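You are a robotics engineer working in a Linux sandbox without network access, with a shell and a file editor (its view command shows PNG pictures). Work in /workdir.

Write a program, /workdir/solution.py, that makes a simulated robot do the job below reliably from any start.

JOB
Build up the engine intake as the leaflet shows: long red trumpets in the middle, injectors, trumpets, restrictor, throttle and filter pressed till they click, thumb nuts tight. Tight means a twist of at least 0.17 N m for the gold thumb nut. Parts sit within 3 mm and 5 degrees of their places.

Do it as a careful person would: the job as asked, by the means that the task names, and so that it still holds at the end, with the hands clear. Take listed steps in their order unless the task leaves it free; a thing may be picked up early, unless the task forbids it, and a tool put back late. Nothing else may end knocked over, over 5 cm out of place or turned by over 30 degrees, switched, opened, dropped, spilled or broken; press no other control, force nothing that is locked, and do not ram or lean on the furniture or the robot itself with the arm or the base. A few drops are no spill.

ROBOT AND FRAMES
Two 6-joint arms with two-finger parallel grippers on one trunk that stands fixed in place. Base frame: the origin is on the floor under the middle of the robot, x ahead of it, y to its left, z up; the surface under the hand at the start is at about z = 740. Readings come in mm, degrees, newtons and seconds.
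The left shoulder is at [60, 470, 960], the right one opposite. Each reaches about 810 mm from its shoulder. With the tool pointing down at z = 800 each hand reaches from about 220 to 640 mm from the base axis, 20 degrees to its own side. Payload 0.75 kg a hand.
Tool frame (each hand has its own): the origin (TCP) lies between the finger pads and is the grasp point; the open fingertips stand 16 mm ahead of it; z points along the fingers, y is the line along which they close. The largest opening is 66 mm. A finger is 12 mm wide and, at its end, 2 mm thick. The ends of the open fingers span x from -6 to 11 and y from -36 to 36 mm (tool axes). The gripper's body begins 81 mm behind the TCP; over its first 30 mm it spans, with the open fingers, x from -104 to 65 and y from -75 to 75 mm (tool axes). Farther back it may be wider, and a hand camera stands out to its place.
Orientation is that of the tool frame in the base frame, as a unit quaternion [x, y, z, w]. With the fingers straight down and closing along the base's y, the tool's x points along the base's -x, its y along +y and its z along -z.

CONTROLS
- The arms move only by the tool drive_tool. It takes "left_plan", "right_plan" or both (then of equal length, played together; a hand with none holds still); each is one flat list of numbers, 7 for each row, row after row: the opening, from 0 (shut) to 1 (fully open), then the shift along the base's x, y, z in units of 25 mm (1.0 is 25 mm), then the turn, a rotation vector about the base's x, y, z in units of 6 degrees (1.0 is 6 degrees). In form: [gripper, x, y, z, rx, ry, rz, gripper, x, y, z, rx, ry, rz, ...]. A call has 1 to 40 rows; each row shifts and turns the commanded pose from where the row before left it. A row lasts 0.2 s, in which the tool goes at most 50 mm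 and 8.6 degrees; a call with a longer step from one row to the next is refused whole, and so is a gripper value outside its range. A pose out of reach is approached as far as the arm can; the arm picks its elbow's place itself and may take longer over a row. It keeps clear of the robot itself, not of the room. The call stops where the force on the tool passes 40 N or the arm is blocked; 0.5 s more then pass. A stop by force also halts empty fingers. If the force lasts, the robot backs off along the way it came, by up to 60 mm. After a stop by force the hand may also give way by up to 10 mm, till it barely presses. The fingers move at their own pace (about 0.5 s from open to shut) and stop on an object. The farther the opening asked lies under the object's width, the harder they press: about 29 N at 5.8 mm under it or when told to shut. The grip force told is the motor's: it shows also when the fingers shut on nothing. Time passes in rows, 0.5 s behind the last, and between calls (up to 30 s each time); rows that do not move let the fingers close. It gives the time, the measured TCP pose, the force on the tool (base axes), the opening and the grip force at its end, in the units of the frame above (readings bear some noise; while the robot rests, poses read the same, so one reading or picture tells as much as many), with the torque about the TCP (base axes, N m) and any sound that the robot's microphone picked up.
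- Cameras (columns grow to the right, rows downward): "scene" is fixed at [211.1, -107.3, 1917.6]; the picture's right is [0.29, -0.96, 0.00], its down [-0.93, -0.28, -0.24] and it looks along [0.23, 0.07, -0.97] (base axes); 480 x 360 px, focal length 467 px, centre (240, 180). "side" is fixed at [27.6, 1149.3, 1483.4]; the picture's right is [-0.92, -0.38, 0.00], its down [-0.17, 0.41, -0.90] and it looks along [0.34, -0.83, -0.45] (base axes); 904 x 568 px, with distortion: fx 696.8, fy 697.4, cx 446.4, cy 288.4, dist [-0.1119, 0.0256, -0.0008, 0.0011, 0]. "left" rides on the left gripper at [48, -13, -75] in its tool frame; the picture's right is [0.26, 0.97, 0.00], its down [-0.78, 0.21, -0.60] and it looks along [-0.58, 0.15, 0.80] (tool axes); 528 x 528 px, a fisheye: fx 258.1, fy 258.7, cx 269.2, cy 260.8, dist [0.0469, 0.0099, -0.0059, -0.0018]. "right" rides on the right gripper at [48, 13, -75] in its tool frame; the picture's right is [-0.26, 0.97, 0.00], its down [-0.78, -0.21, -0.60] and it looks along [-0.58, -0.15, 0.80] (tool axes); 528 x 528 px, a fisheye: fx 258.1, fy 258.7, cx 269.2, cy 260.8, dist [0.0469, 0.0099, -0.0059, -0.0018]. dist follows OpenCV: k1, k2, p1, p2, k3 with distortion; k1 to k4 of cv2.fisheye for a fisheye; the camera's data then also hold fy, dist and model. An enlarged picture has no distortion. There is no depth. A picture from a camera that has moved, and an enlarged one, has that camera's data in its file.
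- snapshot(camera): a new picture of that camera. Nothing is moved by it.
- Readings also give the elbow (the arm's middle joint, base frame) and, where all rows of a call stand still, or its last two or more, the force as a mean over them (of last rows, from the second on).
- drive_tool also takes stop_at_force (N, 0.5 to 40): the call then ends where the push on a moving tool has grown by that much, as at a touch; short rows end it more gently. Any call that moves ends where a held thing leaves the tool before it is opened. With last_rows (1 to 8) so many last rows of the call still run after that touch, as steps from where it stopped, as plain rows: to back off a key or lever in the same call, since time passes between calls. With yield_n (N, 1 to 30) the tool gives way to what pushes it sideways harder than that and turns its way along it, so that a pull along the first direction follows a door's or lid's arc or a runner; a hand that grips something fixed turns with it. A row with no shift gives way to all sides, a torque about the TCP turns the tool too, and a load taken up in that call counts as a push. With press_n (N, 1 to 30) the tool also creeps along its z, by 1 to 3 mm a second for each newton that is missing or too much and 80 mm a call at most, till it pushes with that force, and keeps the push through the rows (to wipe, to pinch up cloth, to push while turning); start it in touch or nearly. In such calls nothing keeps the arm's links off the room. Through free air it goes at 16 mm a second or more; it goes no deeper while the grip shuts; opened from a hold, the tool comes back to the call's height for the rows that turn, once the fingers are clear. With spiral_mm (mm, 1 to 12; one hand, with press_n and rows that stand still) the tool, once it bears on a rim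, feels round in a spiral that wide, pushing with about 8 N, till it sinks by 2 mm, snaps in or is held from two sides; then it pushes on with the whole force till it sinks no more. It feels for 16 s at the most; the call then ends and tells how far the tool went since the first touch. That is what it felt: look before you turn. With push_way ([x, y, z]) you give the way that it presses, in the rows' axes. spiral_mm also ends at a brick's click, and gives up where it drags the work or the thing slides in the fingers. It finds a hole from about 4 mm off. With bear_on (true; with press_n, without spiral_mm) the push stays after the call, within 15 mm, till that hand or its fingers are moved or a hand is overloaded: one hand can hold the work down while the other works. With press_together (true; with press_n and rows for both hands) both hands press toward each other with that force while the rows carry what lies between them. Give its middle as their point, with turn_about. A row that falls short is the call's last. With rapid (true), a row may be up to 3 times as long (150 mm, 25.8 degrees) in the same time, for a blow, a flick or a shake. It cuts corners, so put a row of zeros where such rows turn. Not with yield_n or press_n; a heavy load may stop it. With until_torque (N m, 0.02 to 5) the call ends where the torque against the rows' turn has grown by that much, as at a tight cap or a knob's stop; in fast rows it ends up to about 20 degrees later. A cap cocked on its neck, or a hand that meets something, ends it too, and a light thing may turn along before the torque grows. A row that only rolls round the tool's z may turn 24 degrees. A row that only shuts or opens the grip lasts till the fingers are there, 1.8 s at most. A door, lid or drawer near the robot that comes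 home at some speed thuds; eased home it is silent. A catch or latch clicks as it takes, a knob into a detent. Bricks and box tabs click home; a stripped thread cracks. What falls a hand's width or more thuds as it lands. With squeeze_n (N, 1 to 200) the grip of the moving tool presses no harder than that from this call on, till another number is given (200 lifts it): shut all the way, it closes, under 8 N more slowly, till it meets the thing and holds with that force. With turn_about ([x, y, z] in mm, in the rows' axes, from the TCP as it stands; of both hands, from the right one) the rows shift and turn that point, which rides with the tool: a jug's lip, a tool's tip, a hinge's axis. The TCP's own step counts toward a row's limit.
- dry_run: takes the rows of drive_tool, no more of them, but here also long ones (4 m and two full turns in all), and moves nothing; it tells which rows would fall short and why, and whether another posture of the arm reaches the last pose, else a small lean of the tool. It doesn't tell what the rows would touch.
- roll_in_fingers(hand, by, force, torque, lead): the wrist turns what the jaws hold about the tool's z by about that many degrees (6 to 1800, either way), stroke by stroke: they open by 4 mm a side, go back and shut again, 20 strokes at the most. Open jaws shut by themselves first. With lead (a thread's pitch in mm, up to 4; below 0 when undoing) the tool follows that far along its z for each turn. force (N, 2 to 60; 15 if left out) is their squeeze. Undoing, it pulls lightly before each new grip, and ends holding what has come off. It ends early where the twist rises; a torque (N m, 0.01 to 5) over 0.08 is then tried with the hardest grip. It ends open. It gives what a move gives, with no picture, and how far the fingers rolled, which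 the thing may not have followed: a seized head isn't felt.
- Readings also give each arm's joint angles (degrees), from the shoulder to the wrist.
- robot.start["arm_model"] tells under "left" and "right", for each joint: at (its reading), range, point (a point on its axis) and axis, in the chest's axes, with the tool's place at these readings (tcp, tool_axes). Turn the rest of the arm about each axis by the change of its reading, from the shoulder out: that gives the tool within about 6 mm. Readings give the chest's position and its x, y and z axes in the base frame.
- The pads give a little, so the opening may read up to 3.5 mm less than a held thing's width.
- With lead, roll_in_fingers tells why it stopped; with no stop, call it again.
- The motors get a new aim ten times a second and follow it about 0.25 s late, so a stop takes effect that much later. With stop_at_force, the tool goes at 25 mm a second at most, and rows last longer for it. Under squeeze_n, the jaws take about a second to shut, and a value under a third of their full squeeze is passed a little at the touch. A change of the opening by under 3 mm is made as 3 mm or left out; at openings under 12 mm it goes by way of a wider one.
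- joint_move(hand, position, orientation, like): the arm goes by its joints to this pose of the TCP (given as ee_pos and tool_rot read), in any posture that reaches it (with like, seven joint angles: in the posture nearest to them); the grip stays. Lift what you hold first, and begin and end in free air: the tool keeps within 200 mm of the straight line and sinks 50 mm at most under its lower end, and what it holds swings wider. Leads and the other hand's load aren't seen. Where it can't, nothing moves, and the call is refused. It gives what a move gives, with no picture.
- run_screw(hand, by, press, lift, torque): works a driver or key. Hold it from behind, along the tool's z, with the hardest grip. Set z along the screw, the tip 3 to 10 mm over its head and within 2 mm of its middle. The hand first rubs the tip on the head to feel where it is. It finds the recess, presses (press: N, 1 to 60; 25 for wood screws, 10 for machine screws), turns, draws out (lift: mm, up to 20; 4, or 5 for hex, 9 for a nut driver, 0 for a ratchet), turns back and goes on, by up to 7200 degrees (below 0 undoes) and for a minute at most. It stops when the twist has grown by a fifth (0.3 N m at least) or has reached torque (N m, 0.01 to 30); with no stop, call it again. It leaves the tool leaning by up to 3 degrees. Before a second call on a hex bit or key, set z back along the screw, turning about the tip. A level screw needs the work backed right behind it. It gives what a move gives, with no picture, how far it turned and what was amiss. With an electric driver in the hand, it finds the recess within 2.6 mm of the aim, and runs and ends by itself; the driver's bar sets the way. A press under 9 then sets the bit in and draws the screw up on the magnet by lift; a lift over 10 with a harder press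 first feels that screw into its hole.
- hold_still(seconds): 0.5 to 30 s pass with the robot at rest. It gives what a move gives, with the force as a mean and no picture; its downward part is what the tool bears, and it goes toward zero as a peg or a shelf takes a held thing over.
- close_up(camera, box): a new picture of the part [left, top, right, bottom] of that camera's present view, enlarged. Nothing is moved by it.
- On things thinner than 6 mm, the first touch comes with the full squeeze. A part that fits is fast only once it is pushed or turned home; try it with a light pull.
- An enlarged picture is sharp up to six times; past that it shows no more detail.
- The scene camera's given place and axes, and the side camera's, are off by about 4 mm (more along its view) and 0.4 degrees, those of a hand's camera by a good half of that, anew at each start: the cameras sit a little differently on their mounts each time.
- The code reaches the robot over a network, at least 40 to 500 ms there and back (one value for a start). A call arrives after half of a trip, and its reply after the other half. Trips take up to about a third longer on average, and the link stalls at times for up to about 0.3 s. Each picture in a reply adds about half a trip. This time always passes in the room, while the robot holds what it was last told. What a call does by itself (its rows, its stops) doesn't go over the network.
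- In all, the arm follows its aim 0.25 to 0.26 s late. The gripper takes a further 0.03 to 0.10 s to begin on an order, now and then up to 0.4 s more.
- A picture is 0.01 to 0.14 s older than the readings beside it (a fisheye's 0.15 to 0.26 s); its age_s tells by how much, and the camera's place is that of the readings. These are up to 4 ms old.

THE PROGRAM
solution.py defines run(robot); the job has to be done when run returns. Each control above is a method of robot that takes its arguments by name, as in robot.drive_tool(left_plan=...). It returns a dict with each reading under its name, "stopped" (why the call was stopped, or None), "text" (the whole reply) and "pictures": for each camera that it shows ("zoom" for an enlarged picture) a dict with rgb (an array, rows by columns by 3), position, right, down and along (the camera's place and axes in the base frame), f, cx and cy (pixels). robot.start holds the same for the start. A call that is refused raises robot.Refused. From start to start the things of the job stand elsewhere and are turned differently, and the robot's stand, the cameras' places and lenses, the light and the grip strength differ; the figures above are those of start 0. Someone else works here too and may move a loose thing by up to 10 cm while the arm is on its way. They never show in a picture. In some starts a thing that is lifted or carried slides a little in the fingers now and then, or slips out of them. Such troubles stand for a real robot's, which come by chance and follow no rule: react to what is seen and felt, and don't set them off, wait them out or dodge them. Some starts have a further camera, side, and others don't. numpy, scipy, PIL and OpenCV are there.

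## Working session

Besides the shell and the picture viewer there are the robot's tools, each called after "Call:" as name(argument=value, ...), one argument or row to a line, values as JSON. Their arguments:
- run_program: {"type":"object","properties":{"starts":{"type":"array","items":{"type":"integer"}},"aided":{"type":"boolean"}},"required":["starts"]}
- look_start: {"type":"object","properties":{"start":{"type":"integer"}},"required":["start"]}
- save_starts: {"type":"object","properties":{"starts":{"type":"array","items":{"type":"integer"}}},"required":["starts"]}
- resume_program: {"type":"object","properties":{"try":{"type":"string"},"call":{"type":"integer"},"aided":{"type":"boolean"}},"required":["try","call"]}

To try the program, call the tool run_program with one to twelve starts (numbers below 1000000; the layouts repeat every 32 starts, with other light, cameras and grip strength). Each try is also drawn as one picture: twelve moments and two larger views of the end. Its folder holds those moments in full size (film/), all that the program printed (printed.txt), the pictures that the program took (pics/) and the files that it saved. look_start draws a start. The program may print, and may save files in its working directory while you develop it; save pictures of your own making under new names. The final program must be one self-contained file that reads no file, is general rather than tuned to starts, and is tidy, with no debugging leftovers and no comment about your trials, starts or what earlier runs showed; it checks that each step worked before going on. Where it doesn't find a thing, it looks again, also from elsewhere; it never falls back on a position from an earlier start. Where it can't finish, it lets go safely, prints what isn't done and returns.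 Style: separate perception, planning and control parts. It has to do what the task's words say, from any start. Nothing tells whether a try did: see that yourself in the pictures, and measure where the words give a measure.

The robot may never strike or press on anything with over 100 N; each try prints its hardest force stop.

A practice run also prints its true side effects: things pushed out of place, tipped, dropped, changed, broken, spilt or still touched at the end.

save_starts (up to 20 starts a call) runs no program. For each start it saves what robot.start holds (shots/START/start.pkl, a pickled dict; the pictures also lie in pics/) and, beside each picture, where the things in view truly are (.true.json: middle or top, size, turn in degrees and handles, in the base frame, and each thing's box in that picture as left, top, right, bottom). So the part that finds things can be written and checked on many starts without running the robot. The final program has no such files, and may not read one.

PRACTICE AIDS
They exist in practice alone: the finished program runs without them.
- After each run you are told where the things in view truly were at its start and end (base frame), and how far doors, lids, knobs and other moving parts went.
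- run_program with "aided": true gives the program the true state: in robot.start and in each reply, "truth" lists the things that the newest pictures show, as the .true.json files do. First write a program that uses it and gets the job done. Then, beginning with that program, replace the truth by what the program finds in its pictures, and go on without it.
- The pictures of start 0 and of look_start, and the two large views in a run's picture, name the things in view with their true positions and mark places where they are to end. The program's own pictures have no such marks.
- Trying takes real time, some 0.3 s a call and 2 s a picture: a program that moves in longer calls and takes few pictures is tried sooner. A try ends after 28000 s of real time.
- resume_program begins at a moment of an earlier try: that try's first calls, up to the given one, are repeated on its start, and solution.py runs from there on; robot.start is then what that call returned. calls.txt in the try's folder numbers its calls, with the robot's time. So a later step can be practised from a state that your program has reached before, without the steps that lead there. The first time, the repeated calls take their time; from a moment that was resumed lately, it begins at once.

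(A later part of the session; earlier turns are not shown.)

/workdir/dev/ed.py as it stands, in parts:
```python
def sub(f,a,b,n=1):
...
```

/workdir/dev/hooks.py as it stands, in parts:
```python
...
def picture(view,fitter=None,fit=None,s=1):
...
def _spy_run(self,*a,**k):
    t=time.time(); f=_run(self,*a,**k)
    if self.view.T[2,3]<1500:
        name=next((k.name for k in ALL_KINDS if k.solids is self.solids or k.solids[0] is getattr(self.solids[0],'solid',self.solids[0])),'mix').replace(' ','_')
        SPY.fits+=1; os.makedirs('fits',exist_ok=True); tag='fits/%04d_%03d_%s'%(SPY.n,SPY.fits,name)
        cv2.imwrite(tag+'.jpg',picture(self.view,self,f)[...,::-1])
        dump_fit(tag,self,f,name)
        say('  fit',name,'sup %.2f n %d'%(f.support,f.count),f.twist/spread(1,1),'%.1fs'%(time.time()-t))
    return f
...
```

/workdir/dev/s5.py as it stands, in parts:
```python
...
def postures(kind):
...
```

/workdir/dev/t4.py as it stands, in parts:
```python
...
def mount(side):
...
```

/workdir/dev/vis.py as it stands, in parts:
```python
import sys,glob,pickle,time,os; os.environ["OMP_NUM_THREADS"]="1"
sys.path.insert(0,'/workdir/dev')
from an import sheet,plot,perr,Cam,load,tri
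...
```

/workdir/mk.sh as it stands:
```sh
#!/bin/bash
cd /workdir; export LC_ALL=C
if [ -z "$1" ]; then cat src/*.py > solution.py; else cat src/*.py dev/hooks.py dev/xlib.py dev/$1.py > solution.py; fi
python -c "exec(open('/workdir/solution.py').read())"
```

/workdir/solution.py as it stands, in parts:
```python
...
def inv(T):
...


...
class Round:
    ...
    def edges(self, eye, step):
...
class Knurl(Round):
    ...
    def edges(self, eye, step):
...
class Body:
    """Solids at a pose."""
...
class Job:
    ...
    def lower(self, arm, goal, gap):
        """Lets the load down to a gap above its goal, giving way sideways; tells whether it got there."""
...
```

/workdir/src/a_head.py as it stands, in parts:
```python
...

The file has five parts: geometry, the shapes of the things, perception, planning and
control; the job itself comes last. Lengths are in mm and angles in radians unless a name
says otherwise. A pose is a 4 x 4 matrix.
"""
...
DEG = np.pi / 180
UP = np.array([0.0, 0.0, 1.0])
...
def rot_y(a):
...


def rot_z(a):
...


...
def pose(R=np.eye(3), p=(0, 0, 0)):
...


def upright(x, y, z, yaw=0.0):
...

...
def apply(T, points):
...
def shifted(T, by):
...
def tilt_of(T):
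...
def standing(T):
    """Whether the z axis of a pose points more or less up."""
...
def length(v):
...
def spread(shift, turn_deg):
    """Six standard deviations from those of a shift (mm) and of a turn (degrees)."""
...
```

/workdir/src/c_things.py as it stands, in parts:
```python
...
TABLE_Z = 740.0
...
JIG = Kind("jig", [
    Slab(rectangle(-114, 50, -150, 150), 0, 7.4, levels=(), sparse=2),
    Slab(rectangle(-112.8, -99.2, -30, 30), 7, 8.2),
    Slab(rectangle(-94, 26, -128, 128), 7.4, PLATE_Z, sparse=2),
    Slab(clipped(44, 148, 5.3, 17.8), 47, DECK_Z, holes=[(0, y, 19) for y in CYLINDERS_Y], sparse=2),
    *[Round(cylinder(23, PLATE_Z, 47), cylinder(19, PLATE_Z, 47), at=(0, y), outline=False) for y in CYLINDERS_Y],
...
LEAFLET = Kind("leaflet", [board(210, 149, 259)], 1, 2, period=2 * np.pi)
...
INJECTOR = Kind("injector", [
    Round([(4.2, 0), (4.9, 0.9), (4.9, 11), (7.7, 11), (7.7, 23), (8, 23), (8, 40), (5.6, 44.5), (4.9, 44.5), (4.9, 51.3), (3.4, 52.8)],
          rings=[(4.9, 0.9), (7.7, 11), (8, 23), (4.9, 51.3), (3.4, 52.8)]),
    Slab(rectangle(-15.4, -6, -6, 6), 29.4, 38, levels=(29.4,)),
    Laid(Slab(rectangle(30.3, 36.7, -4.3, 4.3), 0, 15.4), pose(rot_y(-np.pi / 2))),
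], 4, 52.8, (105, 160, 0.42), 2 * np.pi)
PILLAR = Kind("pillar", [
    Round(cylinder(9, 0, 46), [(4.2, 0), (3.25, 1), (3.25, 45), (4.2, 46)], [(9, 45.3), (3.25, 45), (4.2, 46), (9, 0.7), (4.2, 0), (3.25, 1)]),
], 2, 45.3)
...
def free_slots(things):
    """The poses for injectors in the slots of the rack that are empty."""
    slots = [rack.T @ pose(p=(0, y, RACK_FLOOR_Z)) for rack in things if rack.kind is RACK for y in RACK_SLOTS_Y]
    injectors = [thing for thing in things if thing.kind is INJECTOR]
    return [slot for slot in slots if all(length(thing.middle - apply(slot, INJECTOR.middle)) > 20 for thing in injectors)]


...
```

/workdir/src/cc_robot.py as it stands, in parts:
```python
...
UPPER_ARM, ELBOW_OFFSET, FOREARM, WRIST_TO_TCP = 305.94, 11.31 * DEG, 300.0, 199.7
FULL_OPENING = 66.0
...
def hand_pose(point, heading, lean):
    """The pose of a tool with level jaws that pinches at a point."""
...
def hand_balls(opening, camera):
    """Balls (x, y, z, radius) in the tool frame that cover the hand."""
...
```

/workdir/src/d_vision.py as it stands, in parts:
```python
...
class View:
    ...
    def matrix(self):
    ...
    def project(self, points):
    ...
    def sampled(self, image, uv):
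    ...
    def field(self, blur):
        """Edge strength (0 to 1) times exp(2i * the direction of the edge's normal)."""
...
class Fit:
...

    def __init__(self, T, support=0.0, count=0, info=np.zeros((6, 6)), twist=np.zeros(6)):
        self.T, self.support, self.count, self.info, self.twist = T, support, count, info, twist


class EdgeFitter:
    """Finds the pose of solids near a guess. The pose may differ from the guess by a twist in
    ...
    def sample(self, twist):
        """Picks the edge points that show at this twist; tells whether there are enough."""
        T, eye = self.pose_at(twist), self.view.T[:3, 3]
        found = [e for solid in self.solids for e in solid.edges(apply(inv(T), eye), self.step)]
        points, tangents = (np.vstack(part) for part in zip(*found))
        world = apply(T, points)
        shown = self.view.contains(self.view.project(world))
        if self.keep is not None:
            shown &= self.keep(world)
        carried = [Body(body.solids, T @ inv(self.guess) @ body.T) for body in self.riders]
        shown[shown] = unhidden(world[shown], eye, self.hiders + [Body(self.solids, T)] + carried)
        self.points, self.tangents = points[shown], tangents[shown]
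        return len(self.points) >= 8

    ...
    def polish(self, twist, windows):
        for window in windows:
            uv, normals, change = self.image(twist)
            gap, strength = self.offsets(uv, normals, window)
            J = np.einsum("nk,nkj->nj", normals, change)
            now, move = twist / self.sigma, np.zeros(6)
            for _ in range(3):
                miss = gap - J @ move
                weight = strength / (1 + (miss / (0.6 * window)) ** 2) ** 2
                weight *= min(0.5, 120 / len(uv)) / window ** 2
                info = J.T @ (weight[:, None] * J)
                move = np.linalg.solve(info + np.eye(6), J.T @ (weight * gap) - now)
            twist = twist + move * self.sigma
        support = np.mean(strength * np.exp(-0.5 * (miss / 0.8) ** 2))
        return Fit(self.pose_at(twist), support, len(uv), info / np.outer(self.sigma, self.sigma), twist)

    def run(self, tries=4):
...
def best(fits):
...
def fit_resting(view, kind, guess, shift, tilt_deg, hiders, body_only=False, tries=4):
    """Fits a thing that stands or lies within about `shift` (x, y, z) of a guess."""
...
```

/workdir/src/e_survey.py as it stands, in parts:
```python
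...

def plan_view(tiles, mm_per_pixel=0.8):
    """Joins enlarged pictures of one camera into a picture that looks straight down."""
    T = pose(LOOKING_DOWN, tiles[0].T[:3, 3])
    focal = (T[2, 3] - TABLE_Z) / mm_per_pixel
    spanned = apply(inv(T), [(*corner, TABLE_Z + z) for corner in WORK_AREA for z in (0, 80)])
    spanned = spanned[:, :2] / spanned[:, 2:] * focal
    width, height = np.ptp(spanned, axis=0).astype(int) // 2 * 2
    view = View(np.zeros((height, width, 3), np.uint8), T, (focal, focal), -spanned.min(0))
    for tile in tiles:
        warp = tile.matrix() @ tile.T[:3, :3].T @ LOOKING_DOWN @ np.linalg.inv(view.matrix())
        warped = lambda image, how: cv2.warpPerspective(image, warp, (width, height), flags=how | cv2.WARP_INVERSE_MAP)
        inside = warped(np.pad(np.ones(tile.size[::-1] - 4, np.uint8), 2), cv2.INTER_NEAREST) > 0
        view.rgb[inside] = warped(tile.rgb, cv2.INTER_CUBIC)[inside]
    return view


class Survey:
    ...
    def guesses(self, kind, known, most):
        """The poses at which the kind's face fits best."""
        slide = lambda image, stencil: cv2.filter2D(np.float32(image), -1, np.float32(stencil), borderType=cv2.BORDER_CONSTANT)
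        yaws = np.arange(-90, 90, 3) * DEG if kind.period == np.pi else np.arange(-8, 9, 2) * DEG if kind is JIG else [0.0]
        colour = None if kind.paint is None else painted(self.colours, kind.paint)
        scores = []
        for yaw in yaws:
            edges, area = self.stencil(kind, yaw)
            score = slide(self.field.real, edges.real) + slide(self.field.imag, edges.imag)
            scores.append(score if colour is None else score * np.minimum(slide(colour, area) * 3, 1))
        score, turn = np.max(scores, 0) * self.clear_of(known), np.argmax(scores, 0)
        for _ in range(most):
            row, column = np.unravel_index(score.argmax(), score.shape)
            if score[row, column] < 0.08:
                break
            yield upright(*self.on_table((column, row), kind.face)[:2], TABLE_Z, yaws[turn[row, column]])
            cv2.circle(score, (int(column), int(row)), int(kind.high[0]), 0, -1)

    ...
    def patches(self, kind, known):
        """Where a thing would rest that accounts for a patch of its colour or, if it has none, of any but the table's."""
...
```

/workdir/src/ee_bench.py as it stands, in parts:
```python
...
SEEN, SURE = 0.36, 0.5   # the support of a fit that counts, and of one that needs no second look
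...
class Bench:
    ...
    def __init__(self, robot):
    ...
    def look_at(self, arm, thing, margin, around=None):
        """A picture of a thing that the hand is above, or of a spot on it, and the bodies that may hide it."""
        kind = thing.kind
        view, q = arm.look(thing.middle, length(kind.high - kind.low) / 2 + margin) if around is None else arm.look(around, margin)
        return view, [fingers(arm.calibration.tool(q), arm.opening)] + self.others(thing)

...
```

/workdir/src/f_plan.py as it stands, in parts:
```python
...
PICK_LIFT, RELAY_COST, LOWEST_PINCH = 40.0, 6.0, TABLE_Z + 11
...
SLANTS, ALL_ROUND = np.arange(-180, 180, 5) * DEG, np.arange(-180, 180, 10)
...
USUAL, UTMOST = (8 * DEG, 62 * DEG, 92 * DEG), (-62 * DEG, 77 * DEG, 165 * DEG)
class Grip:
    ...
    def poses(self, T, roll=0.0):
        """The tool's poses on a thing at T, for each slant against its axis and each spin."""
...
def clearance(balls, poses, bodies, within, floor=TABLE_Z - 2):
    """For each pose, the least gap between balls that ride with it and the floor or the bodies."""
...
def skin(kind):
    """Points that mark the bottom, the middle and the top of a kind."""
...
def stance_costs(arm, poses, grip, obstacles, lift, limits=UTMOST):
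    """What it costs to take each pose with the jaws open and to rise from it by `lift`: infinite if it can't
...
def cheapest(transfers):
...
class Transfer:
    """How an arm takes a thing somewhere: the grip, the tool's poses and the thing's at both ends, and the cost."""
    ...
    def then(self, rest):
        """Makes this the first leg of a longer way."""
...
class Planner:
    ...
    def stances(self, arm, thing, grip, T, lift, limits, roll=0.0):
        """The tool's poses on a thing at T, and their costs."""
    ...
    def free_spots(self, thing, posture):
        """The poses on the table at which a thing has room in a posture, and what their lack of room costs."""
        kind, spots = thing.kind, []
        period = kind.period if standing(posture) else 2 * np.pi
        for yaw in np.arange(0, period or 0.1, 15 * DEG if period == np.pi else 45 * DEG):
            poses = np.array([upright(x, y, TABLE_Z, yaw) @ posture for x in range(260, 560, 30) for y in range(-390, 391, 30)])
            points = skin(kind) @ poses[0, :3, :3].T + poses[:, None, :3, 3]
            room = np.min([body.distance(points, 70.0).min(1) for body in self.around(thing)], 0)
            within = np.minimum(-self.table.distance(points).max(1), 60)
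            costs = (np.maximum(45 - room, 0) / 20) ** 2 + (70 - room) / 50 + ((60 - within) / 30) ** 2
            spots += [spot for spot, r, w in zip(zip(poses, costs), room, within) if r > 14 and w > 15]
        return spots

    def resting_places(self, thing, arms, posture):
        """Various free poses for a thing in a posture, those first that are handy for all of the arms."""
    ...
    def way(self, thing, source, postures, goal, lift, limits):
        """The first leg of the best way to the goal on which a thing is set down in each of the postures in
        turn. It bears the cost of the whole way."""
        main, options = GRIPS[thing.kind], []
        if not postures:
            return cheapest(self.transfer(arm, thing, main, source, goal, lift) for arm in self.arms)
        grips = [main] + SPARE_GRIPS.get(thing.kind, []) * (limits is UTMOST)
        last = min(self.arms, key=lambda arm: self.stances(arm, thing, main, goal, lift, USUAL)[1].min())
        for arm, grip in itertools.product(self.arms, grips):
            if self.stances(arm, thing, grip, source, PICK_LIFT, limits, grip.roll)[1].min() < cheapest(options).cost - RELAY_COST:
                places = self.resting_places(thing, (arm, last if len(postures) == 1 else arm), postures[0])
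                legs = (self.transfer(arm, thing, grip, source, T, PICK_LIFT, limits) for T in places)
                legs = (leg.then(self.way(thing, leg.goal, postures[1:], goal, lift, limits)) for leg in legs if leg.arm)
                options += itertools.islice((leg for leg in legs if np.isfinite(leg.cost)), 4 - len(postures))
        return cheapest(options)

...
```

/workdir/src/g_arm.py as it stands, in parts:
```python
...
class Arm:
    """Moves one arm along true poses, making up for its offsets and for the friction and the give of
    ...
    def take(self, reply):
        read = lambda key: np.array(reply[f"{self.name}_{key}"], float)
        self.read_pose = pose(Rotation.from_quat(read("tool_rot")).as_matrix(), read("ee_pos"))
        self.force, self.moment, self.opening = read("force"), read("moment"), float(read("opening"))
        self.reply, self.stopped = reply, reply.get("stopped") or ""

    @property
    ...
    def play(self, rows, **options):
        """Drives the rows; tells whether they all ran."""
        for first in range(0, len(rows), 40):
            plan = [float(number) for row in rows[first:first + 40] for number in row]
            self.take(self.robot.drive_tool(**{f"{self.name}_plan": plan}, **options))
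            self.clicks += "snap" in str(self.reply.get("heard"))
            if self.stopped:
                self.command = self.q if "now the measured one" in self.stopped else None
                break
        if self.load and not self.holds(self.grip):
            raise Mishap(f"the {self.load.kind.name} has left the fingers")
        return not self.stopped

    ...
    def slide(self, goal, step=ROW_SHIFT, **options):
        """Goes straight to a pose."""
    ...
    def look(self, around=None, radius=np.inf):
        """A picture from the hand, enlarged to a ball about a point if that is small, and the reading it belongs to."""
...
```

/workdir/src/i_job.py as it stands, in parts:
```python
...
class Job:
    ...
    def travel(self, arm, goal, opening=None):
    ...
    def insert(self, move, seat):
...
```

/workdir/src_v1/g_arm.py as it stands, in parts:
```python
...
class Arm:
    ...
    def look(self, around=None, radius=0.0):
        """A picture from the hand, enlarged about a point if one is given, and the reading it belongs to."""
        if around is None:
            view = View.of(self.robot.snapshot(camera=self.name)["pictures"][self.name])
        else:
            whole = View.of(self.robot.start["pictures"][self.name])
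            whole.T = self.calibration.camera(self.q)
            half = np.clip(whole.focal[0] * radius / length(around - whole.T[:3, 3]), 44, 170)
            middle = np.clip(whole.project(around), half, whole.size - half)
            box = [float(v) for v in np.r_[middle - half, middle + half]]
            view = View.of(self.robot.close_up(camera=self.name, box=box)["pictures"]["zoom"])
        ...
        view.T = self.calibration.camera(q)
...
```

```bash
cd /workdir; awk 'length>120 {print FILENAME":"FNR": "$0}' src/*.py
```

```text
src/c_things.py:62:     Round([(4.2, 0), (4.9, 0.9), (4.9, 11), (7.7, 11), (7.7, 23), (8, 23), (8, 40), (5.6, 44.5), (4.9, 44.5), (4.9, 51.3), (3.4, 52.8)],
src/c_things.py:68:     Round(cylinder(9, 0, 46), [(4.2, 0), (3.25, 1), (3.25, 45), (4.2, 46)], [(9, 45.3), (3.25, 45), (4.2, 46), (9, 0.7), (4.2, 0), (3.25, 1)]),
src/c_things.py:82:     Round([(23.1, 62), (23.1, 75), (21.9, 76)], [(18.2, 62), (18.2, 75), (19.2, 76)], [(23.1, 75), (21.9, 76), (18.2, 75), (23.1, 63)]),
src/c_things.py:115:         return other.kind is self.kind and length(self.middle - other.middle) < 10 and self.T[:3, 2] @ other.T[:3, 2] > 0.9
src/c_things.py:122:     return [slot for slot in slots if all(length(thing.middle - apply(slot, INJECTOR.middle)) > 20 for thing in injectors)]
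src/cc_robot.py:17:     return pose(R, (waist @ rot_y(q[1] + ELBOW_OFFSET))[:, 2] * UPPER_ARM + forearm[:, 2] * FOREARM + R[:, 2] * WRIST_TO_TCP)
src/cc_robot.py:21:     """The joint angles for a tool pose, or a row of them, seen from the shoulder; the arm is straight if that is too far."""
src/cc_robot.py:23:     bend = np.arccos(np.clip((x * x + y * y + z * z - UPPER_ARM ** 2 - FOREARM ** 2) / (2 * UPPER_ARM * FOREARM), -1, 1))
src/d_vision.py:21:         return cls(picture["rgb"], pose(axes, picture["position"]), (picture["f"], picture.get("fy", picture["f"])), centre, fisheye)
src/d_vision.py:149:         ticks = [np.arange(-n, n + 1) * 1.4 * blur / g for n, g in zip(np.floor(spans / (1.4 * blur) + 0.4), gains + 1e-9)]
src/d_vision.py:234:             edges[k] = (view.sampled(view.field(1.5), uv) @ (normals[:, 0] - 1j * normals[:, 1]) ** 2).real / np.sqrt(len(uv))
src/e_survey.py:78:         slide = lambda image, stencil: cv2.filter2D(np.float32(image), -1, np.float32(stencil), borderType=cv2.BORDER_CONSTANT)
src/e_survey.py:79:         yaws = np.arange(-90, 90, 3) * DEG if kind.period == np.pi else np.arange(-8, 9, 2) * DEG if kind is JIG else [0.0]
src/e_survey.py:101:         """Where a thing would rest that accounts for a patch of its colour or, if it has none, of any but the table's."""
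src/e_survey.py:105:         _, _, sizes, middles = cv2.connectedComponentsWithStats(cv2.morphologyEx(shown, cv2.MORPH_OPEN, np.ones((3, 3), np.uint8)))
src/e_survey.py:113:         postures = [pose(rot_z(yaw)) @ kind.lying for yaw in np.arange(0, 360, 20) * DEG] + [kind.flipped] * (kind not in (PILLAR, INJECTOR))
src/e_survey.py:115:             rough = best(fit_resting(self.view, kind, shifted(T, point), (4, 4, 1), 1, known, True, 2) for T in postures)
src/e_survey.py:133:             if len(found) < count and trust(fit) > 0.3 and all(length(thing.middle - other.middle) > 1.5 * kind.high[0] for other in found):
src/e_survey.py:146:         fit = EdgeFitter(view, LEAFLET.solids, jig.T @ pose(p=(150, 0, 0)), spread((35, 35, 0.5), (0, 0, 7)), keep=shown).run(6)
src/ee_bench.py:40:         area = whole.project(np.array([(x, y, TABLE_Z) for x in np.arange(220, 800, 20) for y in np.arange(-540, 541, 20)], float))
src/ee_bench.py:85:         fit = EdgeFitter(view, JIG.solids, self.jig.T, spread(shift, turn_deg), pivot=tool, hiders=hiders, step=2.0).run(5)
src/ee_bench.py:92:         view, q = arm.look(thing.middle, length(kind.high - kind.low) / 2 + margin) if around is None else arm.look(around, margin)
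src/ee_bench.py:106:             guesses = [thing.T] if kind is PILLAR or kind is INJECTOR and standing(thing.T) else [thing.T, thing.T @ kind.flipped]
src/ee_bench.py:154:             if fit.support > SEEN and length(off[:2, 3]) < 3.5 and off[2, 3] < part.seat.rest + 3.5 and tilt_of(off) < 4 * DEG:
src/f_plan.py:111:     grid = np.stack(np.meshgrid(*[np.linspace(a, b, int((b - a) / 14) + 2) for a, b in zip(kind.low[:2], kind.high[:2])],
src/f_plan.py:128:     costs = (askew / (60 * DEG)) ** 2 + ((lean - 22 * DEG) / (22 * DEG)) ** 2 + 3 * (lean > 57 * DEG) + (roll / (15 * DEG)) ** 2
src/f_plan.py:138:         room = np.min([clearance(balls, shifted(poses[possible], rise * UP), obstacles, 6.0) for rise in (0, 12, 25, 45)], 0)
src/f_plan.py:147:     gap = lambda opening, rise: clearance(hand_balls(opening, arm.mount[:3, 3]), shifted(poses, rise * UP), [body], 3.0, 0)
src/f_plan.py:204:                 options.append(Transfer(costs[slant, a, b], arm, thing, grip, picks[slant, a], places[slant, b], reached))
src/f_plan.py:212:             poses = np.array([upright(x, y, TABLE_Z, yaw) @ posture for x in range(260, 560, 30) for y in range(-390, 391, 30)])
src/f_plan.py:223:             return [upright(*slot[:3, 3], yaw * DEG) for yaw in sorted(ALL_ROUND[::3], key=abs) for slot in free_slots(self.around(thing))]
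src/f_plan.py:242:             if self.stances(arm, thing, grip, source, PICK_LIFT, limits, grip.roll)[1].min() < cheapest(options).cost - RELAY_COST:
src/f_plan.py:245:                 legs = (leg.then(self.way(thing, leg.goal, postures[1:], goal, lift, limits)) for leg in legs if leg.arm)
src/f_plan.py:262:         """A pose for the hand's load and one for the tool: where it came from or, if it has shifted too much for that, elsewhere."""
src/f_plan.py:266:         for goal in itertools.chain([thing.move.origin], *(self.resting_places(thing, (arm,), posture) for posture in postures)):
src/f_plan.py:286:     return pose(R, arm.shoulder + (distance * np.cos(bearing), distance * np.sin(bearing), height) + R[:, 2] * WRIST_TO_TCP)
src/f_plan.py:330:     costs = np.array([stance_costs(arm, poses, press, obstacles, PICK_LIFT, USUAL) + 2 * (arm is not part.move.arm) for arm in arms])
src/g_arm.py:45:             J = np.array([((misses(self.numbers + 1e-3 * s) - now) * trust).ravel() * 1e3 for s in np.diag(self.SIGMA)]).T
src/i_job.py:17: AIMS = ((-0.5, 0.2), (-1.2, 0.2), (0.2, 0.2), (-2, 0.2), (-1, 1.1), (-1, -0.7), (1, 0.2), (0, 1.1), (0, -0.7), (-2, 1.1), (-2, -0.7))
src/i_job.py:264:         candidates = candidates or [thing for thing in loose if apply(thing.T, skin(thing.kind))[:, 2].min() > TABLE_Z + 11] or loose
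src/i_job.py:340:                 self.travel(arm, hand_pose(np.array([x, side * y, 1010.0]), side * heading * DEG, -10 * DEG), FULL_OPENING)
src/i_job.py:355:         """The seats of a step, those first that lie farthest from the parts, so that no part is carried past its like."""
```

```bash
cd /workdir; cat > tmp/e.py <<'EOF'
import sys; sys.path.insert(0,'/workdir/dev')
from ed import *
sub('a_head.py','''The file has five parts: geometry, the shapes of the things, perception, planning and
control; the job itself comes last. Lengths are in mm and angles in radians unless a name
says otherwise. A pose is a 4 x 4 matrix.''','''The parts of the file, in order: geometry; the shapes of the things and of the robot;
perception; planning; the control of one arm; and the job, which ties them together.
Lengths are in mm and angles in radians unless a name says otherwise. A pose is a 4 x 4 matrix.''')
f='c_things.py'
sub(f,'''(8, 23), (8, 40), (5.6, 44.5), (4.9, 44.5), (4.9, 51.3), (3.4, 52.8)],
''','''(8, 23), (8, 40), (5.6, 44.5), (4.9, 44.5),
           (4.9, 51.3), (3.4, 52.8)],
''')
sub(f,'''(4.2, 46)], [(9, 45.3),''','''(4.2, 46)],
          [(9, 45.3),''')
sub(f,'''(19.2, 76)], [(23.1, 75), (21.9, 76), (18.2''','''(19.2, 76)],
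          [(23.1, 75), (21.9, 76), (18.2''')
sub(f,'''        return other.kind is self.kind and length(self.middle - other.middle) < 10 and self.T[:3, 2] @ other.T[:3, 2] > 0.9''',
'''        aligned = self.T[:3, 2] @ other.T[:3, 2] > 0.9
        return other.kind is self.kind and aligned and length(self.middle - other.middle) < 10''')
sub(f,'''    injectors = [thing for thing in things if thing.kind is INJECTOR]
    return [slot for slot in slots if all(length(thing.middle - apply(slot, INJECTOR.middle)) > 20 for thing in injectors)]''',
'''    taken = [thing.middle for thing in things if thing.kind is INJECTOR]
    return [slot for slot in slots if all(length(middle - apply(slot, INJECTOR.middle)) > 20 for middle in taken)]''')
f='cc_robot.py'
sub(f,'''    return pose(R, (waist @ rot_y(q[1] + ELBOW_OFFSET))[:, 2] * UPPER_ARM + forearm[:, 2] * FOREARM + R[:, 2] * WRIST_TO_TCP)''',
'''    upper_arm = waist @ rot_y(q[1] + ELBOW_OFFSET)
    return pose(R, upper_arm[:, 2] * UPPER_ARM + forearm[:, 2] * FOREARM + R[:, 2] * WRIST_TO_TCP)''')
sub(f,'''"""The joint angles for a tool pose, or a row of them, seen from the shoulder; the arm is straight if that is too far."""''',
'''"""The joint angles for a tool pose, or a row of them, seen from the shoulder; for one too far, a straight arm."""''')
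sub(f,'''    bend = np.arccos(np.clip((x * x + y * y + z * z - UPPER_ARM ** 2 - FOREARM ** 2) / (2 * UPPER_ARM * FOREARM), -1, 1))''',
'''    cosine = (x * x + y * y + z * z - UPPER_ARM ** 2 - FOREARM ** 2) / (2 * UPPER_ARM * FOREARM)
    bend = np.arccos(np.clip(cosine, -1, 1))''')
f='d_vision.py'
sub(f,'''        return cls(picture["rgb"], pose(axes, picture["position"]), (picture["f"], picture.get("fy", picture["f"])), centre, fisheye)''',
'''        focal = picture["f"], picture.get("fy", picture["f"])
        return cls(picture["rgb"], pose(axes, picture["position"]), focal, centre, fisheye)''')
sub(f,'''        ticks = [np.arange(-n, n + 1) * 1.4 * blur / g for n, g in zip(np.floor(spans / (1.4 * blur) + 0.4), gains + 1e-9)]''',
'''        counts = np.floor(spans / (1.4 * blur) + 0.4)
        ticks = [np.arange(-n, n + 1) * 1.4 * blur / g for n, g in zip(counts, gains + 1e-9)]''')
sub(f,'''            edges[k] = (view.sampled(view.field(1.5), uv) @ (normals[:, 0] - 1j * normals[:, 1]) ** 2).real / np.sqrt(len(uv))''',
'''            directions = (normals[:, 0] - 1j * normals[:, 1]) ** 2
            edges[k] = (view.sampled(view.field(1.5), uv) @ directions).real / np.sqrt(len(uv))''')
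sub(f,'''    def __init__(self, T, support=0.0, count=0, info=np.zeros((6, 6)), twist=np.zeros(6)):
        self.T, self.support, self.count, self.info, self.twist = T, support, count, info, twist''',
'''    def __init__(self, T, support=0.0, info=np.zeros((6, 6)), twist=np.zeros(6)):
        self.T, self.support, self.info, self.twist = T, support, info, twist''')
sub(f,'support, len(uv), info / np.outer','support, info / np.outer')
f='e_survey.py'
sub(f,'''        slide = lambda image, stencil: cv2.filter2D(np.float32(image), -1, np.float32(stencil), borderType=cv2.BORDER_CONSTANT)
        yaws = np.arange(-90, 90, 3) * DEG if kind.period == np.pi else np.arange(-8, 9, 2) * DEG if kind is JIG else [0.0]''',
'''        yaws = DEG * np.array(range(-90, 90, 3) if kind.period == np.pi else range(-8, 9, 2) if kind is JIG else [0])''')
sub(f,'score = slide(self.field.real, edges.real) + slide(self.field.imag, edges.imag)','score = matched(self.field.real, edges.real) + matched(self.field.imag, edges.imag)')
sub(f,'np.minimum(slide(colour, area) * 3, 1)','np.minimum(matched(colour, area) * 3, 1)')
sub(f,'''def plan_view(tiles''','''def matched(image, stencil):
    """How well a stencil matches an image when it is centred on each pixel."""
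    return cv2.filter2D(np.float32(image), -1, np.float32(stencil), borderType=cv2.BORDER_CONSTANT)


def plan_view(tiles''')
sub(f,'''"""Where a thing would rest that accounts for a patch of its colour or, if it has none, of any but the table's."""''',
'''"""Where a thing would rest to give a patch of its colour or, if it has none, of any but the table's."""''')
sub(f,'''        _, _, sizes, middles = cv2.connectedComponentsWithStats(cv2.morphologyEx(shown, cv2.MORPH_OPEN, np.ones((3, 3), np.uint8)))''',
'''        shown = cv2.morphologyEx(shown, cv2.MORPH_OPEN, np.ones((3, 3), np.uint8))
        _, _, sizes, middles = cv2.connectedComponentsWithStats(shown)''')
sub(f,'''        postures = [pose(rot_z(yaw)) @ kind.lying for yaw in np.arange(0, 360, 20) * DEG] + [kind.flipped] * (kind not in (PILLAR, INJECTOR))
        for point in self.patches(kind, known):
            rough = best(fit_resting(self.view, kind, shifted(T, point), (4, 4, 1), 1, known, True, 2) for T in postures)
''','''        postures = [pose(rot_z(yaw)) @ kind.lying for yaw in np.arange(0, 360, 20) * DEG]
        if kind not in (PILLAR, INJECTOR):
            postures.append(kind.flipped)
        for point in self.patches(kind, known):
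            guesses = [shifted(T, point) for T in postures]
            rough = best(fit_resting(self.view, kind, T, (4, 4, 1), 1, known, True, 2) for T in guesses)
''')
sub(f,'''            if len(found) < count and trust(fit) > 0.3 and all(length(thing.middle - other.middle) > 1.5 * kind.high[0] for other in found):
''','''            new = all(length(thing.middle - other.middle) > 1.5 * kind.high[0] for other in found)
            if new and len(found) < count and trust(fit) > 0.3:
''')
sub(f,'''        fit = EdgeFitter(view, LEAFLET.solids, jig.T @ pose(p=(150, 0, 0)), spread((35, 35, 0.5), (0, 0, 7)), keep=shown).run(6)
''','''        guess = jig.T @ pose(p=(150, 0, 0))
        fit = EdgeFitter(view, LEAFLET.solids, guess, spread((35, 35, 0.5), (0, 0, 7)), keep=shown).run(6)
''')
f='ee_bench.py'
sub(f,'''        area = whole.project(np.array([(x, y, TABLE_Z) for x in np.arange(220, 800, 20) for y in np.arange(-540, 541, 20)], float))''',
'''        area = whole.project([(x, y, TABLE_Z) for x in range(220, 800, 20) for y in range(-540, 541, 20)])''')
sub(f,'''        fit = EdgeFitter(view, JIG.solids, self.jig.T, spread(shift, turn_deg), pivot=tool, hiders=hiders, step=2.0).run(5)''',
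'''        fit = EdgeFitter(view, JIG.solids, self.jig.T, spread(shift, turn_deg), tool, hiders, step=2.0).run(5)''')
sub(f,'''        kind = thing.kind
        view, q = arm.look(thing.middle, length(kind.high - kind.low) / 2 + margin) if around is None else arm.look(around, margin)''',
'''        if around is None:
            around, margin = thing.middle, length(thing.kind.high - thing.kind.low) / 2 + margin
        view, q = arm.look(around, margin)''')
sub(f,'''            guesses = [thing.T] if kind is PILLAR or kind is INJECTOR and standing(thing.T) else [thing.T, thing.T @ kind.flipped]
''','''            one_way = kind is PILLAR or kind is INJECTOR and standing(thing.T)
            guesses = [thing.T] if one_way else [thing.T, thing.T @ kind.flipped]
''')
sub(f,'''            if fit.support > SEEN and length(off[:2, 3]) < 3.5 and off[2, 3] < part.seat.rest + 3.5 and tilt_of(off) < 4 * DEG:
''','''            there = length(off[:2, 3]) < 3.5 and off[2, 3] < part.seat.rest + 3.5 and tilt_of(off) < 4 * DEG
            if there and fit.support > SEEN:
''')
f='f_plan.py'
sub(f,'''    grid = np.stack(np.meshgrid(*[np.linspace(a, b, int((b - a) / 14) + 2) for a, b in zip(kind.low[:2], kind.high[:2])],
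                                [0, kind.height / 2, kind.height]), -1).reshape(-1, 3)''',
'''    ticks = [np.linspace(a, b, int((b - a) / 14) + 2) for a, b in zip(kind.low[:2], kind.high[:2])]
    grid = np.stack(np.meshgrid(*ticks, [0, kind.height / 2, kind.height]), -1).reshape(-1, 3)''')
sub(f,'''    costs = (askew / (60 * DEG)) ** 2 + ((lean - 22 * DEG) / (22 * DEG)) ** 2 + 3 * (lean > 57 * DEG) + (roll / (15 * DEG)) ** 2
''','''    costs = (askew / (60 * DEG)) ** 2 + ((lean - 22 * DEG) / (22 * DEG)) ** 2 + 3 * (lean > 57 * DEG)
    costs += (roll / (15 * DEG)) ** 2
''')
sub(f,'''        room = np.min([clearance(balls, shifted(poses[possible], rise * UP), obstacles, 6.0) for rise in (0, 12, 25, 45)], 0)
''','''        raised = [shifted(poses[possible], rise * UP) for rise in (0, 12, 25, 45)]
        room = np.min([clearance(balls, at, obstacles, 6.0) for at in raised], 0)
''')
sub(f,'''    gap = lambda opening, rise: clearance(hand_balls(opening, arm.mount[:3, 3]), shifted(poses, rise * UP), [body], 3.0, 0)
''','''    camera = arm.mount[:3, 3]
    gap = lambda opening, rise: clearance(hand_balls(opening, camera), shifted(poses, rise * UP), [body], 3.0, 0)
''')
sub(f,'''                options.append(Transfer(costs[slant, a, b], arm, thing, grip, picks[slant, a], places[slant, b], reached))
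''','''                pick, place = picks[slant, a], places[slant, b]
                options.append(Transfer(costs[slant, a, b], arm, thing, grip, pick, place, reached))
''')
sub(f,'''        kind, spots = thing.kind, []
''','''        kind, spots = thing.kind, []
        grid = list(itertools.product(range(260, 560, 30), range(-390, 391, 30)))
''')
sub(f,'''@ posture for x in range(260, 560, 30) for y in range(-390, 391, 30)])''','''@ posture for x, y in grid])''')
sub(f,'''            return [upright(*slot[:3, 3], yaw * DEG) for yaw in sorted(ALL_ROUND[::3], key=abs) for slot in free_slots(self.around(thing))]
''','''            slots = free_slots(self.around(thing))
            return [upright(*slot[:3, 3], yaw * DEG) for yaw in sorted(ALL_ROUND[::3], key=abs) for slot in slots]
''')
sub(f,'''            if self.stances(arm, thing, grip, source, PICK_LIFT, limits, grip.roll)[1].min() < cheapest(options).cost - RELAY_COST:
''','''            _, pick_costs = self.stances(arm, thing, grip, source, PICK_LIFT, limits, grip.roll)
            if pick_costs.min() < cheapest(options).cost - RELAY_COST:
''')
sub(f,'''                legs = (leg.then(self.way(thing, leg.goal, postures[1:], goal, lift, limits)) for leg in legs if leg.arm)
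''','''                legs = (leg.then(rest(leg)) for leg in legs if leg.arm)
''')
sub(f,'''        for arm, grip in itertools.product(self.arms, grips):
''','''        rest = lambda leg: self.way(thing, leg.goal, postures[1:], goal, lift, limits)
        for arm, grip in itertools.product(self.arms, grips):
''')
sub(f,'''        """A pose for the hand's load and one for the tool: where it came from or, if it has shifted too much for that, elsewhere."""
''','''        """A pose for the hand's load and one for the tool: where the load came from or, if it has shifted too much
        for that, elsewhere."""
''')
sub(f,'''        for goal in itertools.chain([thing.move.origin], *(self.resting_places(thing, (arm,), posture) for posture in postures)):
''','''        elsewhere = [self.resting_places(thing, (arm,), posture) for posture in postures]
        for goal in itertools.chain([thing.move.origin], *elsewhere):
''')
sub(f,'''    return pose(R, arm.shoulder + (distance * np.cos(bearing), distance * np.sin(bearing), height) + R[:, 2] * WRIST_TO_TCP)
''','''    wrist = arm.shoulder + (distance * np.cos(bearing), distance * np.sin(bearing), height)
    return pose(R, wrist + R[:, 2] * WRIST_TO_TCP)
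''')
sub(f,'''    costs = np.array([stance_costs(arm, poses, press, obstacles, PICK_LIFT, USUAL) + 2 * (arm is not part.move.arm) for arm in arms])
''','''    costs = np.array([stance_costs(arm, poses, press, obstacles, PICK_LIFT, USUAL) + 2 * (arm is not part.move.arm)
                      for arm in arms])
''')
f='g_arm.py'
sub(f,'''            J = np.array([((misses(self.numbers + 1e-3 * s) - now) * trust).ravel() * 1e3 for s in np.diag(self.SIGMA)]).T
''','''            changes = [(misses(self.numbers + 1e-3 * s) - now) * trust * 1e3 for s in np.diag(self.SIGMA)]
            J = np.reshape(changes, (15, -1)).T
''')
sub(f,'''        self.force, self.moment, self.opening = read("force"), read("moment"), float(read("opening"))
        self.reply, self.stopped = reply, reply.get("stopped") or ""
''','''        self.opening, self.stopped = float(read("opening")), reply.get("stopped") or ""
''')
sub(f,'''            self.take(self.robot.drive_tool(**{f"{self.name}_plan": plan}, **options))
            self.clicks += "snap" in str(self.reply.get("heard"))
''','''            reply = self.robot.drive_tool(**{f"{self.name}_plan": plan}, **options)
            self.take(reply)
            self.clicks += "snap" in str(reply.get("heard"))
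''')
f='i_job.py'
sub(f,'''(-1, -0.7), (1, 0.2), (0, 1.1), (0, -0.7), (-2, 1.1), (-2, -0.7))''','''(-1, -0.7), (1, 0.2), (0, 1.1), (0, -0.7),
        (-2, 1.1), (-2, -0.7))''')
sub(f,'''        candidates = candidates or [thing for thing in loose if apply(thing.T, skin(thing.kind))[:, 2].min() > TABLE_Z + 11] or loose
''','''        perched = [thing for thing in loose if apply(thing.T, skin(thing.kind))[:, 2].min() > TABLE_Z + 11]
        candidates = candidates or perched or loose
''')
sub(f,'''                self.travel(arm, hand_pose(np.array([x, side * y, 1010.0]), side * heading * DEG, -10 * DEG), FULL_OPENING)
''','''                stance = hand_pose(np.array([x, side * y, 1010.0]), side * heading * DEG, -10 * DEG)
                self.travel(arm, stance, FULL_OPENING)
''')
sub(f,'''"""The seats of a step, those first that lie farthest from the parts, so that no part is carried past its like."""''',
'''"""The seats of a step, those farthest from the parts first, so that no part is carried past its like."""''')
EOF
python tmp/e.py; awk 'length>120 {print FILENAME":"FNR": "$0}' src/*.py
grep -n "\.reply\|\.count\b" src/*.py dev/hooks.py dev/xlib.py | grep -v "kind.count"
python - <<'EOF'
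s=open('/workdir/dev/hooks.py').read()
s=s.replace("(f.support,f.count)","(f.support,len(getattr(self,'points',())))")
s+='''
_take=Arm.take
def _take2(self,reply):
    _take(self,reply); self.force,self.moment=(np.array(reply[f"{self.name}_{k}"],float) for k in ("force","moment")); self.reply=reply
Arm.take=_take2
'''
open('/workdir/dev/hooks.py','w').write(s)
EOF
./mk.sh x8 && ./mk.sh && wc solution.py; python -m pyflakes solution.py 2>&1 | head
```

```text
src/c_things.py:10:        self.name, self.solids, self.count = name, solids, count
dev/hooks.py:36:        say('  fit',name,'sup %.2f n %d'%(f.support,f.count),f.twist/spread(1,1),'%.1fs'%(time.time()-t))
  2132  13423 105854 solution.py
python3.13: No module named pyflakes
```

```bash
cd /workdir; grep -n "riders" src/*.py; cat > dev/lint.py <<'EOF'
import ast,builtins,symtable,re,collections
src=open('/workdir/solution.py').read()
g={}; exec(src,g)
def walk(t):
    for s in t.get_symbols():
        if s.is_global() and s.is_referenced() and s.get_name() not in g and not hasattr(builtins,s.get_name()): print('UNDEF',t.get_name(),s.get_name())
        if t.get_type()!='module' and str(t.get_type()).lower().endswith('function') and s.is_local() and not s.is_referenced() and not s.is_free() and s.get_name() not in('_','self','cls','.0') and not any(c.lookup(s.get_name()).is_free() for c in t.get_children() if s.get_name() in c.get_identifiers()): print('UNUSED',t.get_name(),s.get_name())
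    for c in t.get_children(): walk(c)
walk(symtable.symtable(src,'s','exec'))
words=collections.Counter(re.findall(r'[A-Za-z_]\w*',src))
for n in ast.walk(ast.parse(src)):
    if isinstance(n,(ast.FunctionDef,ast.ClassDef)) and words[n.name]<2 and not n.name.startswith('__'): print('UNCALLED',n.name)
    if isinstance(n,ast.Attribute) and isinstance(n.ctx,ast.Store) and len(re.findall(r'\.'+n.attr+r'\b',src))<2: print('ATTR',n.attr)
for k in g:
    if k.isupper() and words[k]<2: print('CONST',k)
EOF
python dev/lint.py
```

```text
src/d_vision.py:105:    def __init__(self, view, solids, guess, sigma, pivot=None, hiders=(), riders=(), step=None, keep=None):
src/d_vision.py:108:        self.hiders, self.riders, self.keep = list(hiders), riders, keep
src/d_vision.py:123:        carried = [Body(body.solids, T @ inv(self.guess) @ body.T) for body in self.riders]
UNDEF top y
UNDEF top roll
UNUSED edges along
UNUSED edges eye
UNUSED edges eye
UNUSED edges step
UNUSED board half_width
UNUSED free_slots taken
UNUSED fingers opening
UNUSED hand_balls opening
UNUSED hand_balls x
UNUSED ground cell
UNUSED ground ray
UNUSED patches beneath
UNUSED toppled point
UNUSED find sigma
UNUSED squashed across
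UNUSED squashed share
UNUSED others left_out
UNUSED loose kind
UNUSED stance_costs obstacles
UNUSED stance_costs tried
UNUSED around thing
UNUSED free_spots yaw
UNUSED resting_places slots
UNUSED lambda postures
UNUSED lambda limits
UNUSED sweep a
UNUSED sweep b
UNUSED plan_route raised
UNUSED plan_press obstacles
UNUSED lambda n
UNUSED jacobian spot
UNUSED jacobian T
UNUSED jacobian turn
UNUSED swing point
UNUSED swing lean
UNUSED push goal
UNUSED dip turn
UNUSED creep step
UNUSED make_room arm
```

```bash
cd /workdir; cat > tmp/e.py <<'EOF'
import sys; sys.path.insert(0,'/workdir/dev')
from ed import *
f='d_vision.py'
sub(f,'hiders=(), riders=(), step=None','hiders=(), step=None')
sub(f,'self.hiders, self.riders, self.keep = list(hiders), riders, keep','self.hiders, self.keep = list(hiders), keep')
sub(f,'''        carried = [Body(body.solids, T @ inv(self.guess) @ body.T) for body in self.riders]
''','')
sub(f,' + [Body(self.solids, T)] + carried)',' + [Body(self.solids, T)])')
EOF
python tmp/e.py; ./mk.sh && grep -n "EdgeFitter(" solution.py; cat dev/s6.py | head -30; cat dev/p1.py | head -30
```

```text
763:        fitter = EdgeFitter(view, [lug, *rest], spun(T, turn), np.zeros(6), hiders=[Body([body], T), *hiders], step=1.0)
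789:    fit = EdgeFitter(view, solids, guess, spread(shift, turns), pivot, hiders).run(tries)
931:        fits = [EdgeFitter(self.view, kind.solids, guess, sigma, hiders=known).run(1) for guess in guesses]
953:        fit = EdgeFitter(view, LEAFLET.solids, guess, spread((35, 35, 0.5), (0, 0, 7)), keep=shown).run(6)
1039:        fit = EdgeFitter(view, JIG.solids, self.jig.T, spread(shift, turn_deg), tool, hiders, step=2.0).run(5)
1080:            fit = EdgeFitter(view, solids, tool @ guess, spread((2, 1, 2), (1.5, 3, spin_doubt(kind))) * doubt,
from fl import *
for r in sys.argv[1:]:
    v=loadkeep(r+'/keep/*plan'); S=Survey(v); b=Bench(None); t0=time.time()
    b.jig=S.find(JIG,[],1)[0]; b.things=[b.jig,S.find_leaflet(b.jig)]
    b.add_missing(S); print(r,'%.0fs'%(time.time()-t0),[k.name for k in LOOSE_KINDS if b.missing(k)], [t.kind.name for t in b.things[2:] if not S.shows(t,b.others(t))])
    im=v.rgb.copy()
    for t in b.things[2:]:
        F=EdgeFitter(v,t.solids,t.T,np.ones(6),step=1.5); F.sample(np.zeros(6)); draw(v,F,Fit(t.T),im,1)
        cv2.putText(im,t.kind.name[:3]+(' U' if standing(t.T) else ' F' if t.T[2,2]<-.7 else ' L'),tuple(v.project(t.middle).astype(int)+(10,-25)),0,.55,(255,255,0),1,cv2.LINE_AA)
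        if abs(t.T[2,2])<.7: cv2.arrowedLine(im,tuple(v.project(t.T[:3,3]).astype(int)),tuple(v.project(apply(t.T,(0,0,t.kind.height))).astype(int)),(0,255,255),1)
    cv2.imwrite('../tmp/%s.png'%r,im[200:760,330:1430,::-1])
from fl import *
class FakeArm:
    def __init__(s,name):
        s.name=name; s.tried=[]; sd=1 if name=='left' else -1; s.shoulder=np.array([60,470.*sd,960]); s.mount=pose(p=(48,-13*sd,-75)); s.calibration=Calibration(s.shoulder,s.mount)
arms=[FakeArm('left'),FakeArm('right')]
table=Slab(rectangle(230,1000,-700,700),-1000,3000)
def layout(i):
    things=[Thing(KINDS[n.replace(' ','_')],T) for n,T in pickle.load(open(f'/workdir/tmp/lay{i}.pkl','rb'))]
    rack=next(t for t in things if t.kind is RACK)
    things+=[Thing(INJECTOR,rack.T@pose(p=(0,y,RACK_FLOOR_Z))) for y in RACK_SLOTS_Y]+[Thing(STAND,upright(0,0,TABLE_Z))]
    return things
def bring(things,seat,cands=None):
    jig=things[0]; o=''
    for k in range(5):
        m=Planner(arms,things,table).next_move(cands or [t for t in things if t.kind is seat.kind and t.seat is None],jig.T@seat.T,seat.depth+12)
        if m.arm is None: return o+' FAIL'
        m.thing.T=m.goal; l0,l1=round(lean_of(m.pick)/DEG),round(lean_of(m.place)/DEG)
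        o+=' %s%s%d%s/%.0f%s'%(m.arm.name[0].upper(),'' if m.grip is GRIPS[seat.kind] else '*',l0,'' if abs(l0-l1)<2 else ':%d'%l1,m.cost,'' if m.final else '>')
        if m.final: m.thing.seat=seat; return o
    return o+' LOOP'
if __name__=='__main__':
  for i in map(int,sys.argv[1:]):
    things=layout(i); jig=things[0]; out=[]; t0=time.time()
    for name,seats in LEAFLET_STEPS:
        loose=[t for t in things if t.kind in [s.kind for s in seats] and t.seat is None]; my=np.mean([t.T[1,3] for t in loose])
        out.append(name[:4]+':'+''.join(bring(things,seat) for seat in sorted(seats,key=lambda s:-abs((jig.T@s.T)[1,3]-my))))
    print(i,jig.T[:2,3].round(),' | '.join(out),'%.0fs'%(time.time()-t0))
```

```bash
cd /workdir; cp -r src src_v8; ./mk.sh; tail -15 solution.py
```

```text
        self.done.append(name)


def run(robot):
    job = Job(robot)
    try:
        job.prepare()
        for name, seats in LEAFLET_STEPS:
            job.do_step(name, seats)
    except (Trouble, robot.Refused) as trouble:
        print(f"Stopped, as {trouble}. Not done:", ", ".join(name for name, _ in LEAFLET_STEPS if name not in job.done))
    try:
        job.empty_hands()
    except (Mishap, robot.Refused) as trouble:
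        print(f"The hands are not clear, as {trouble}.")
```

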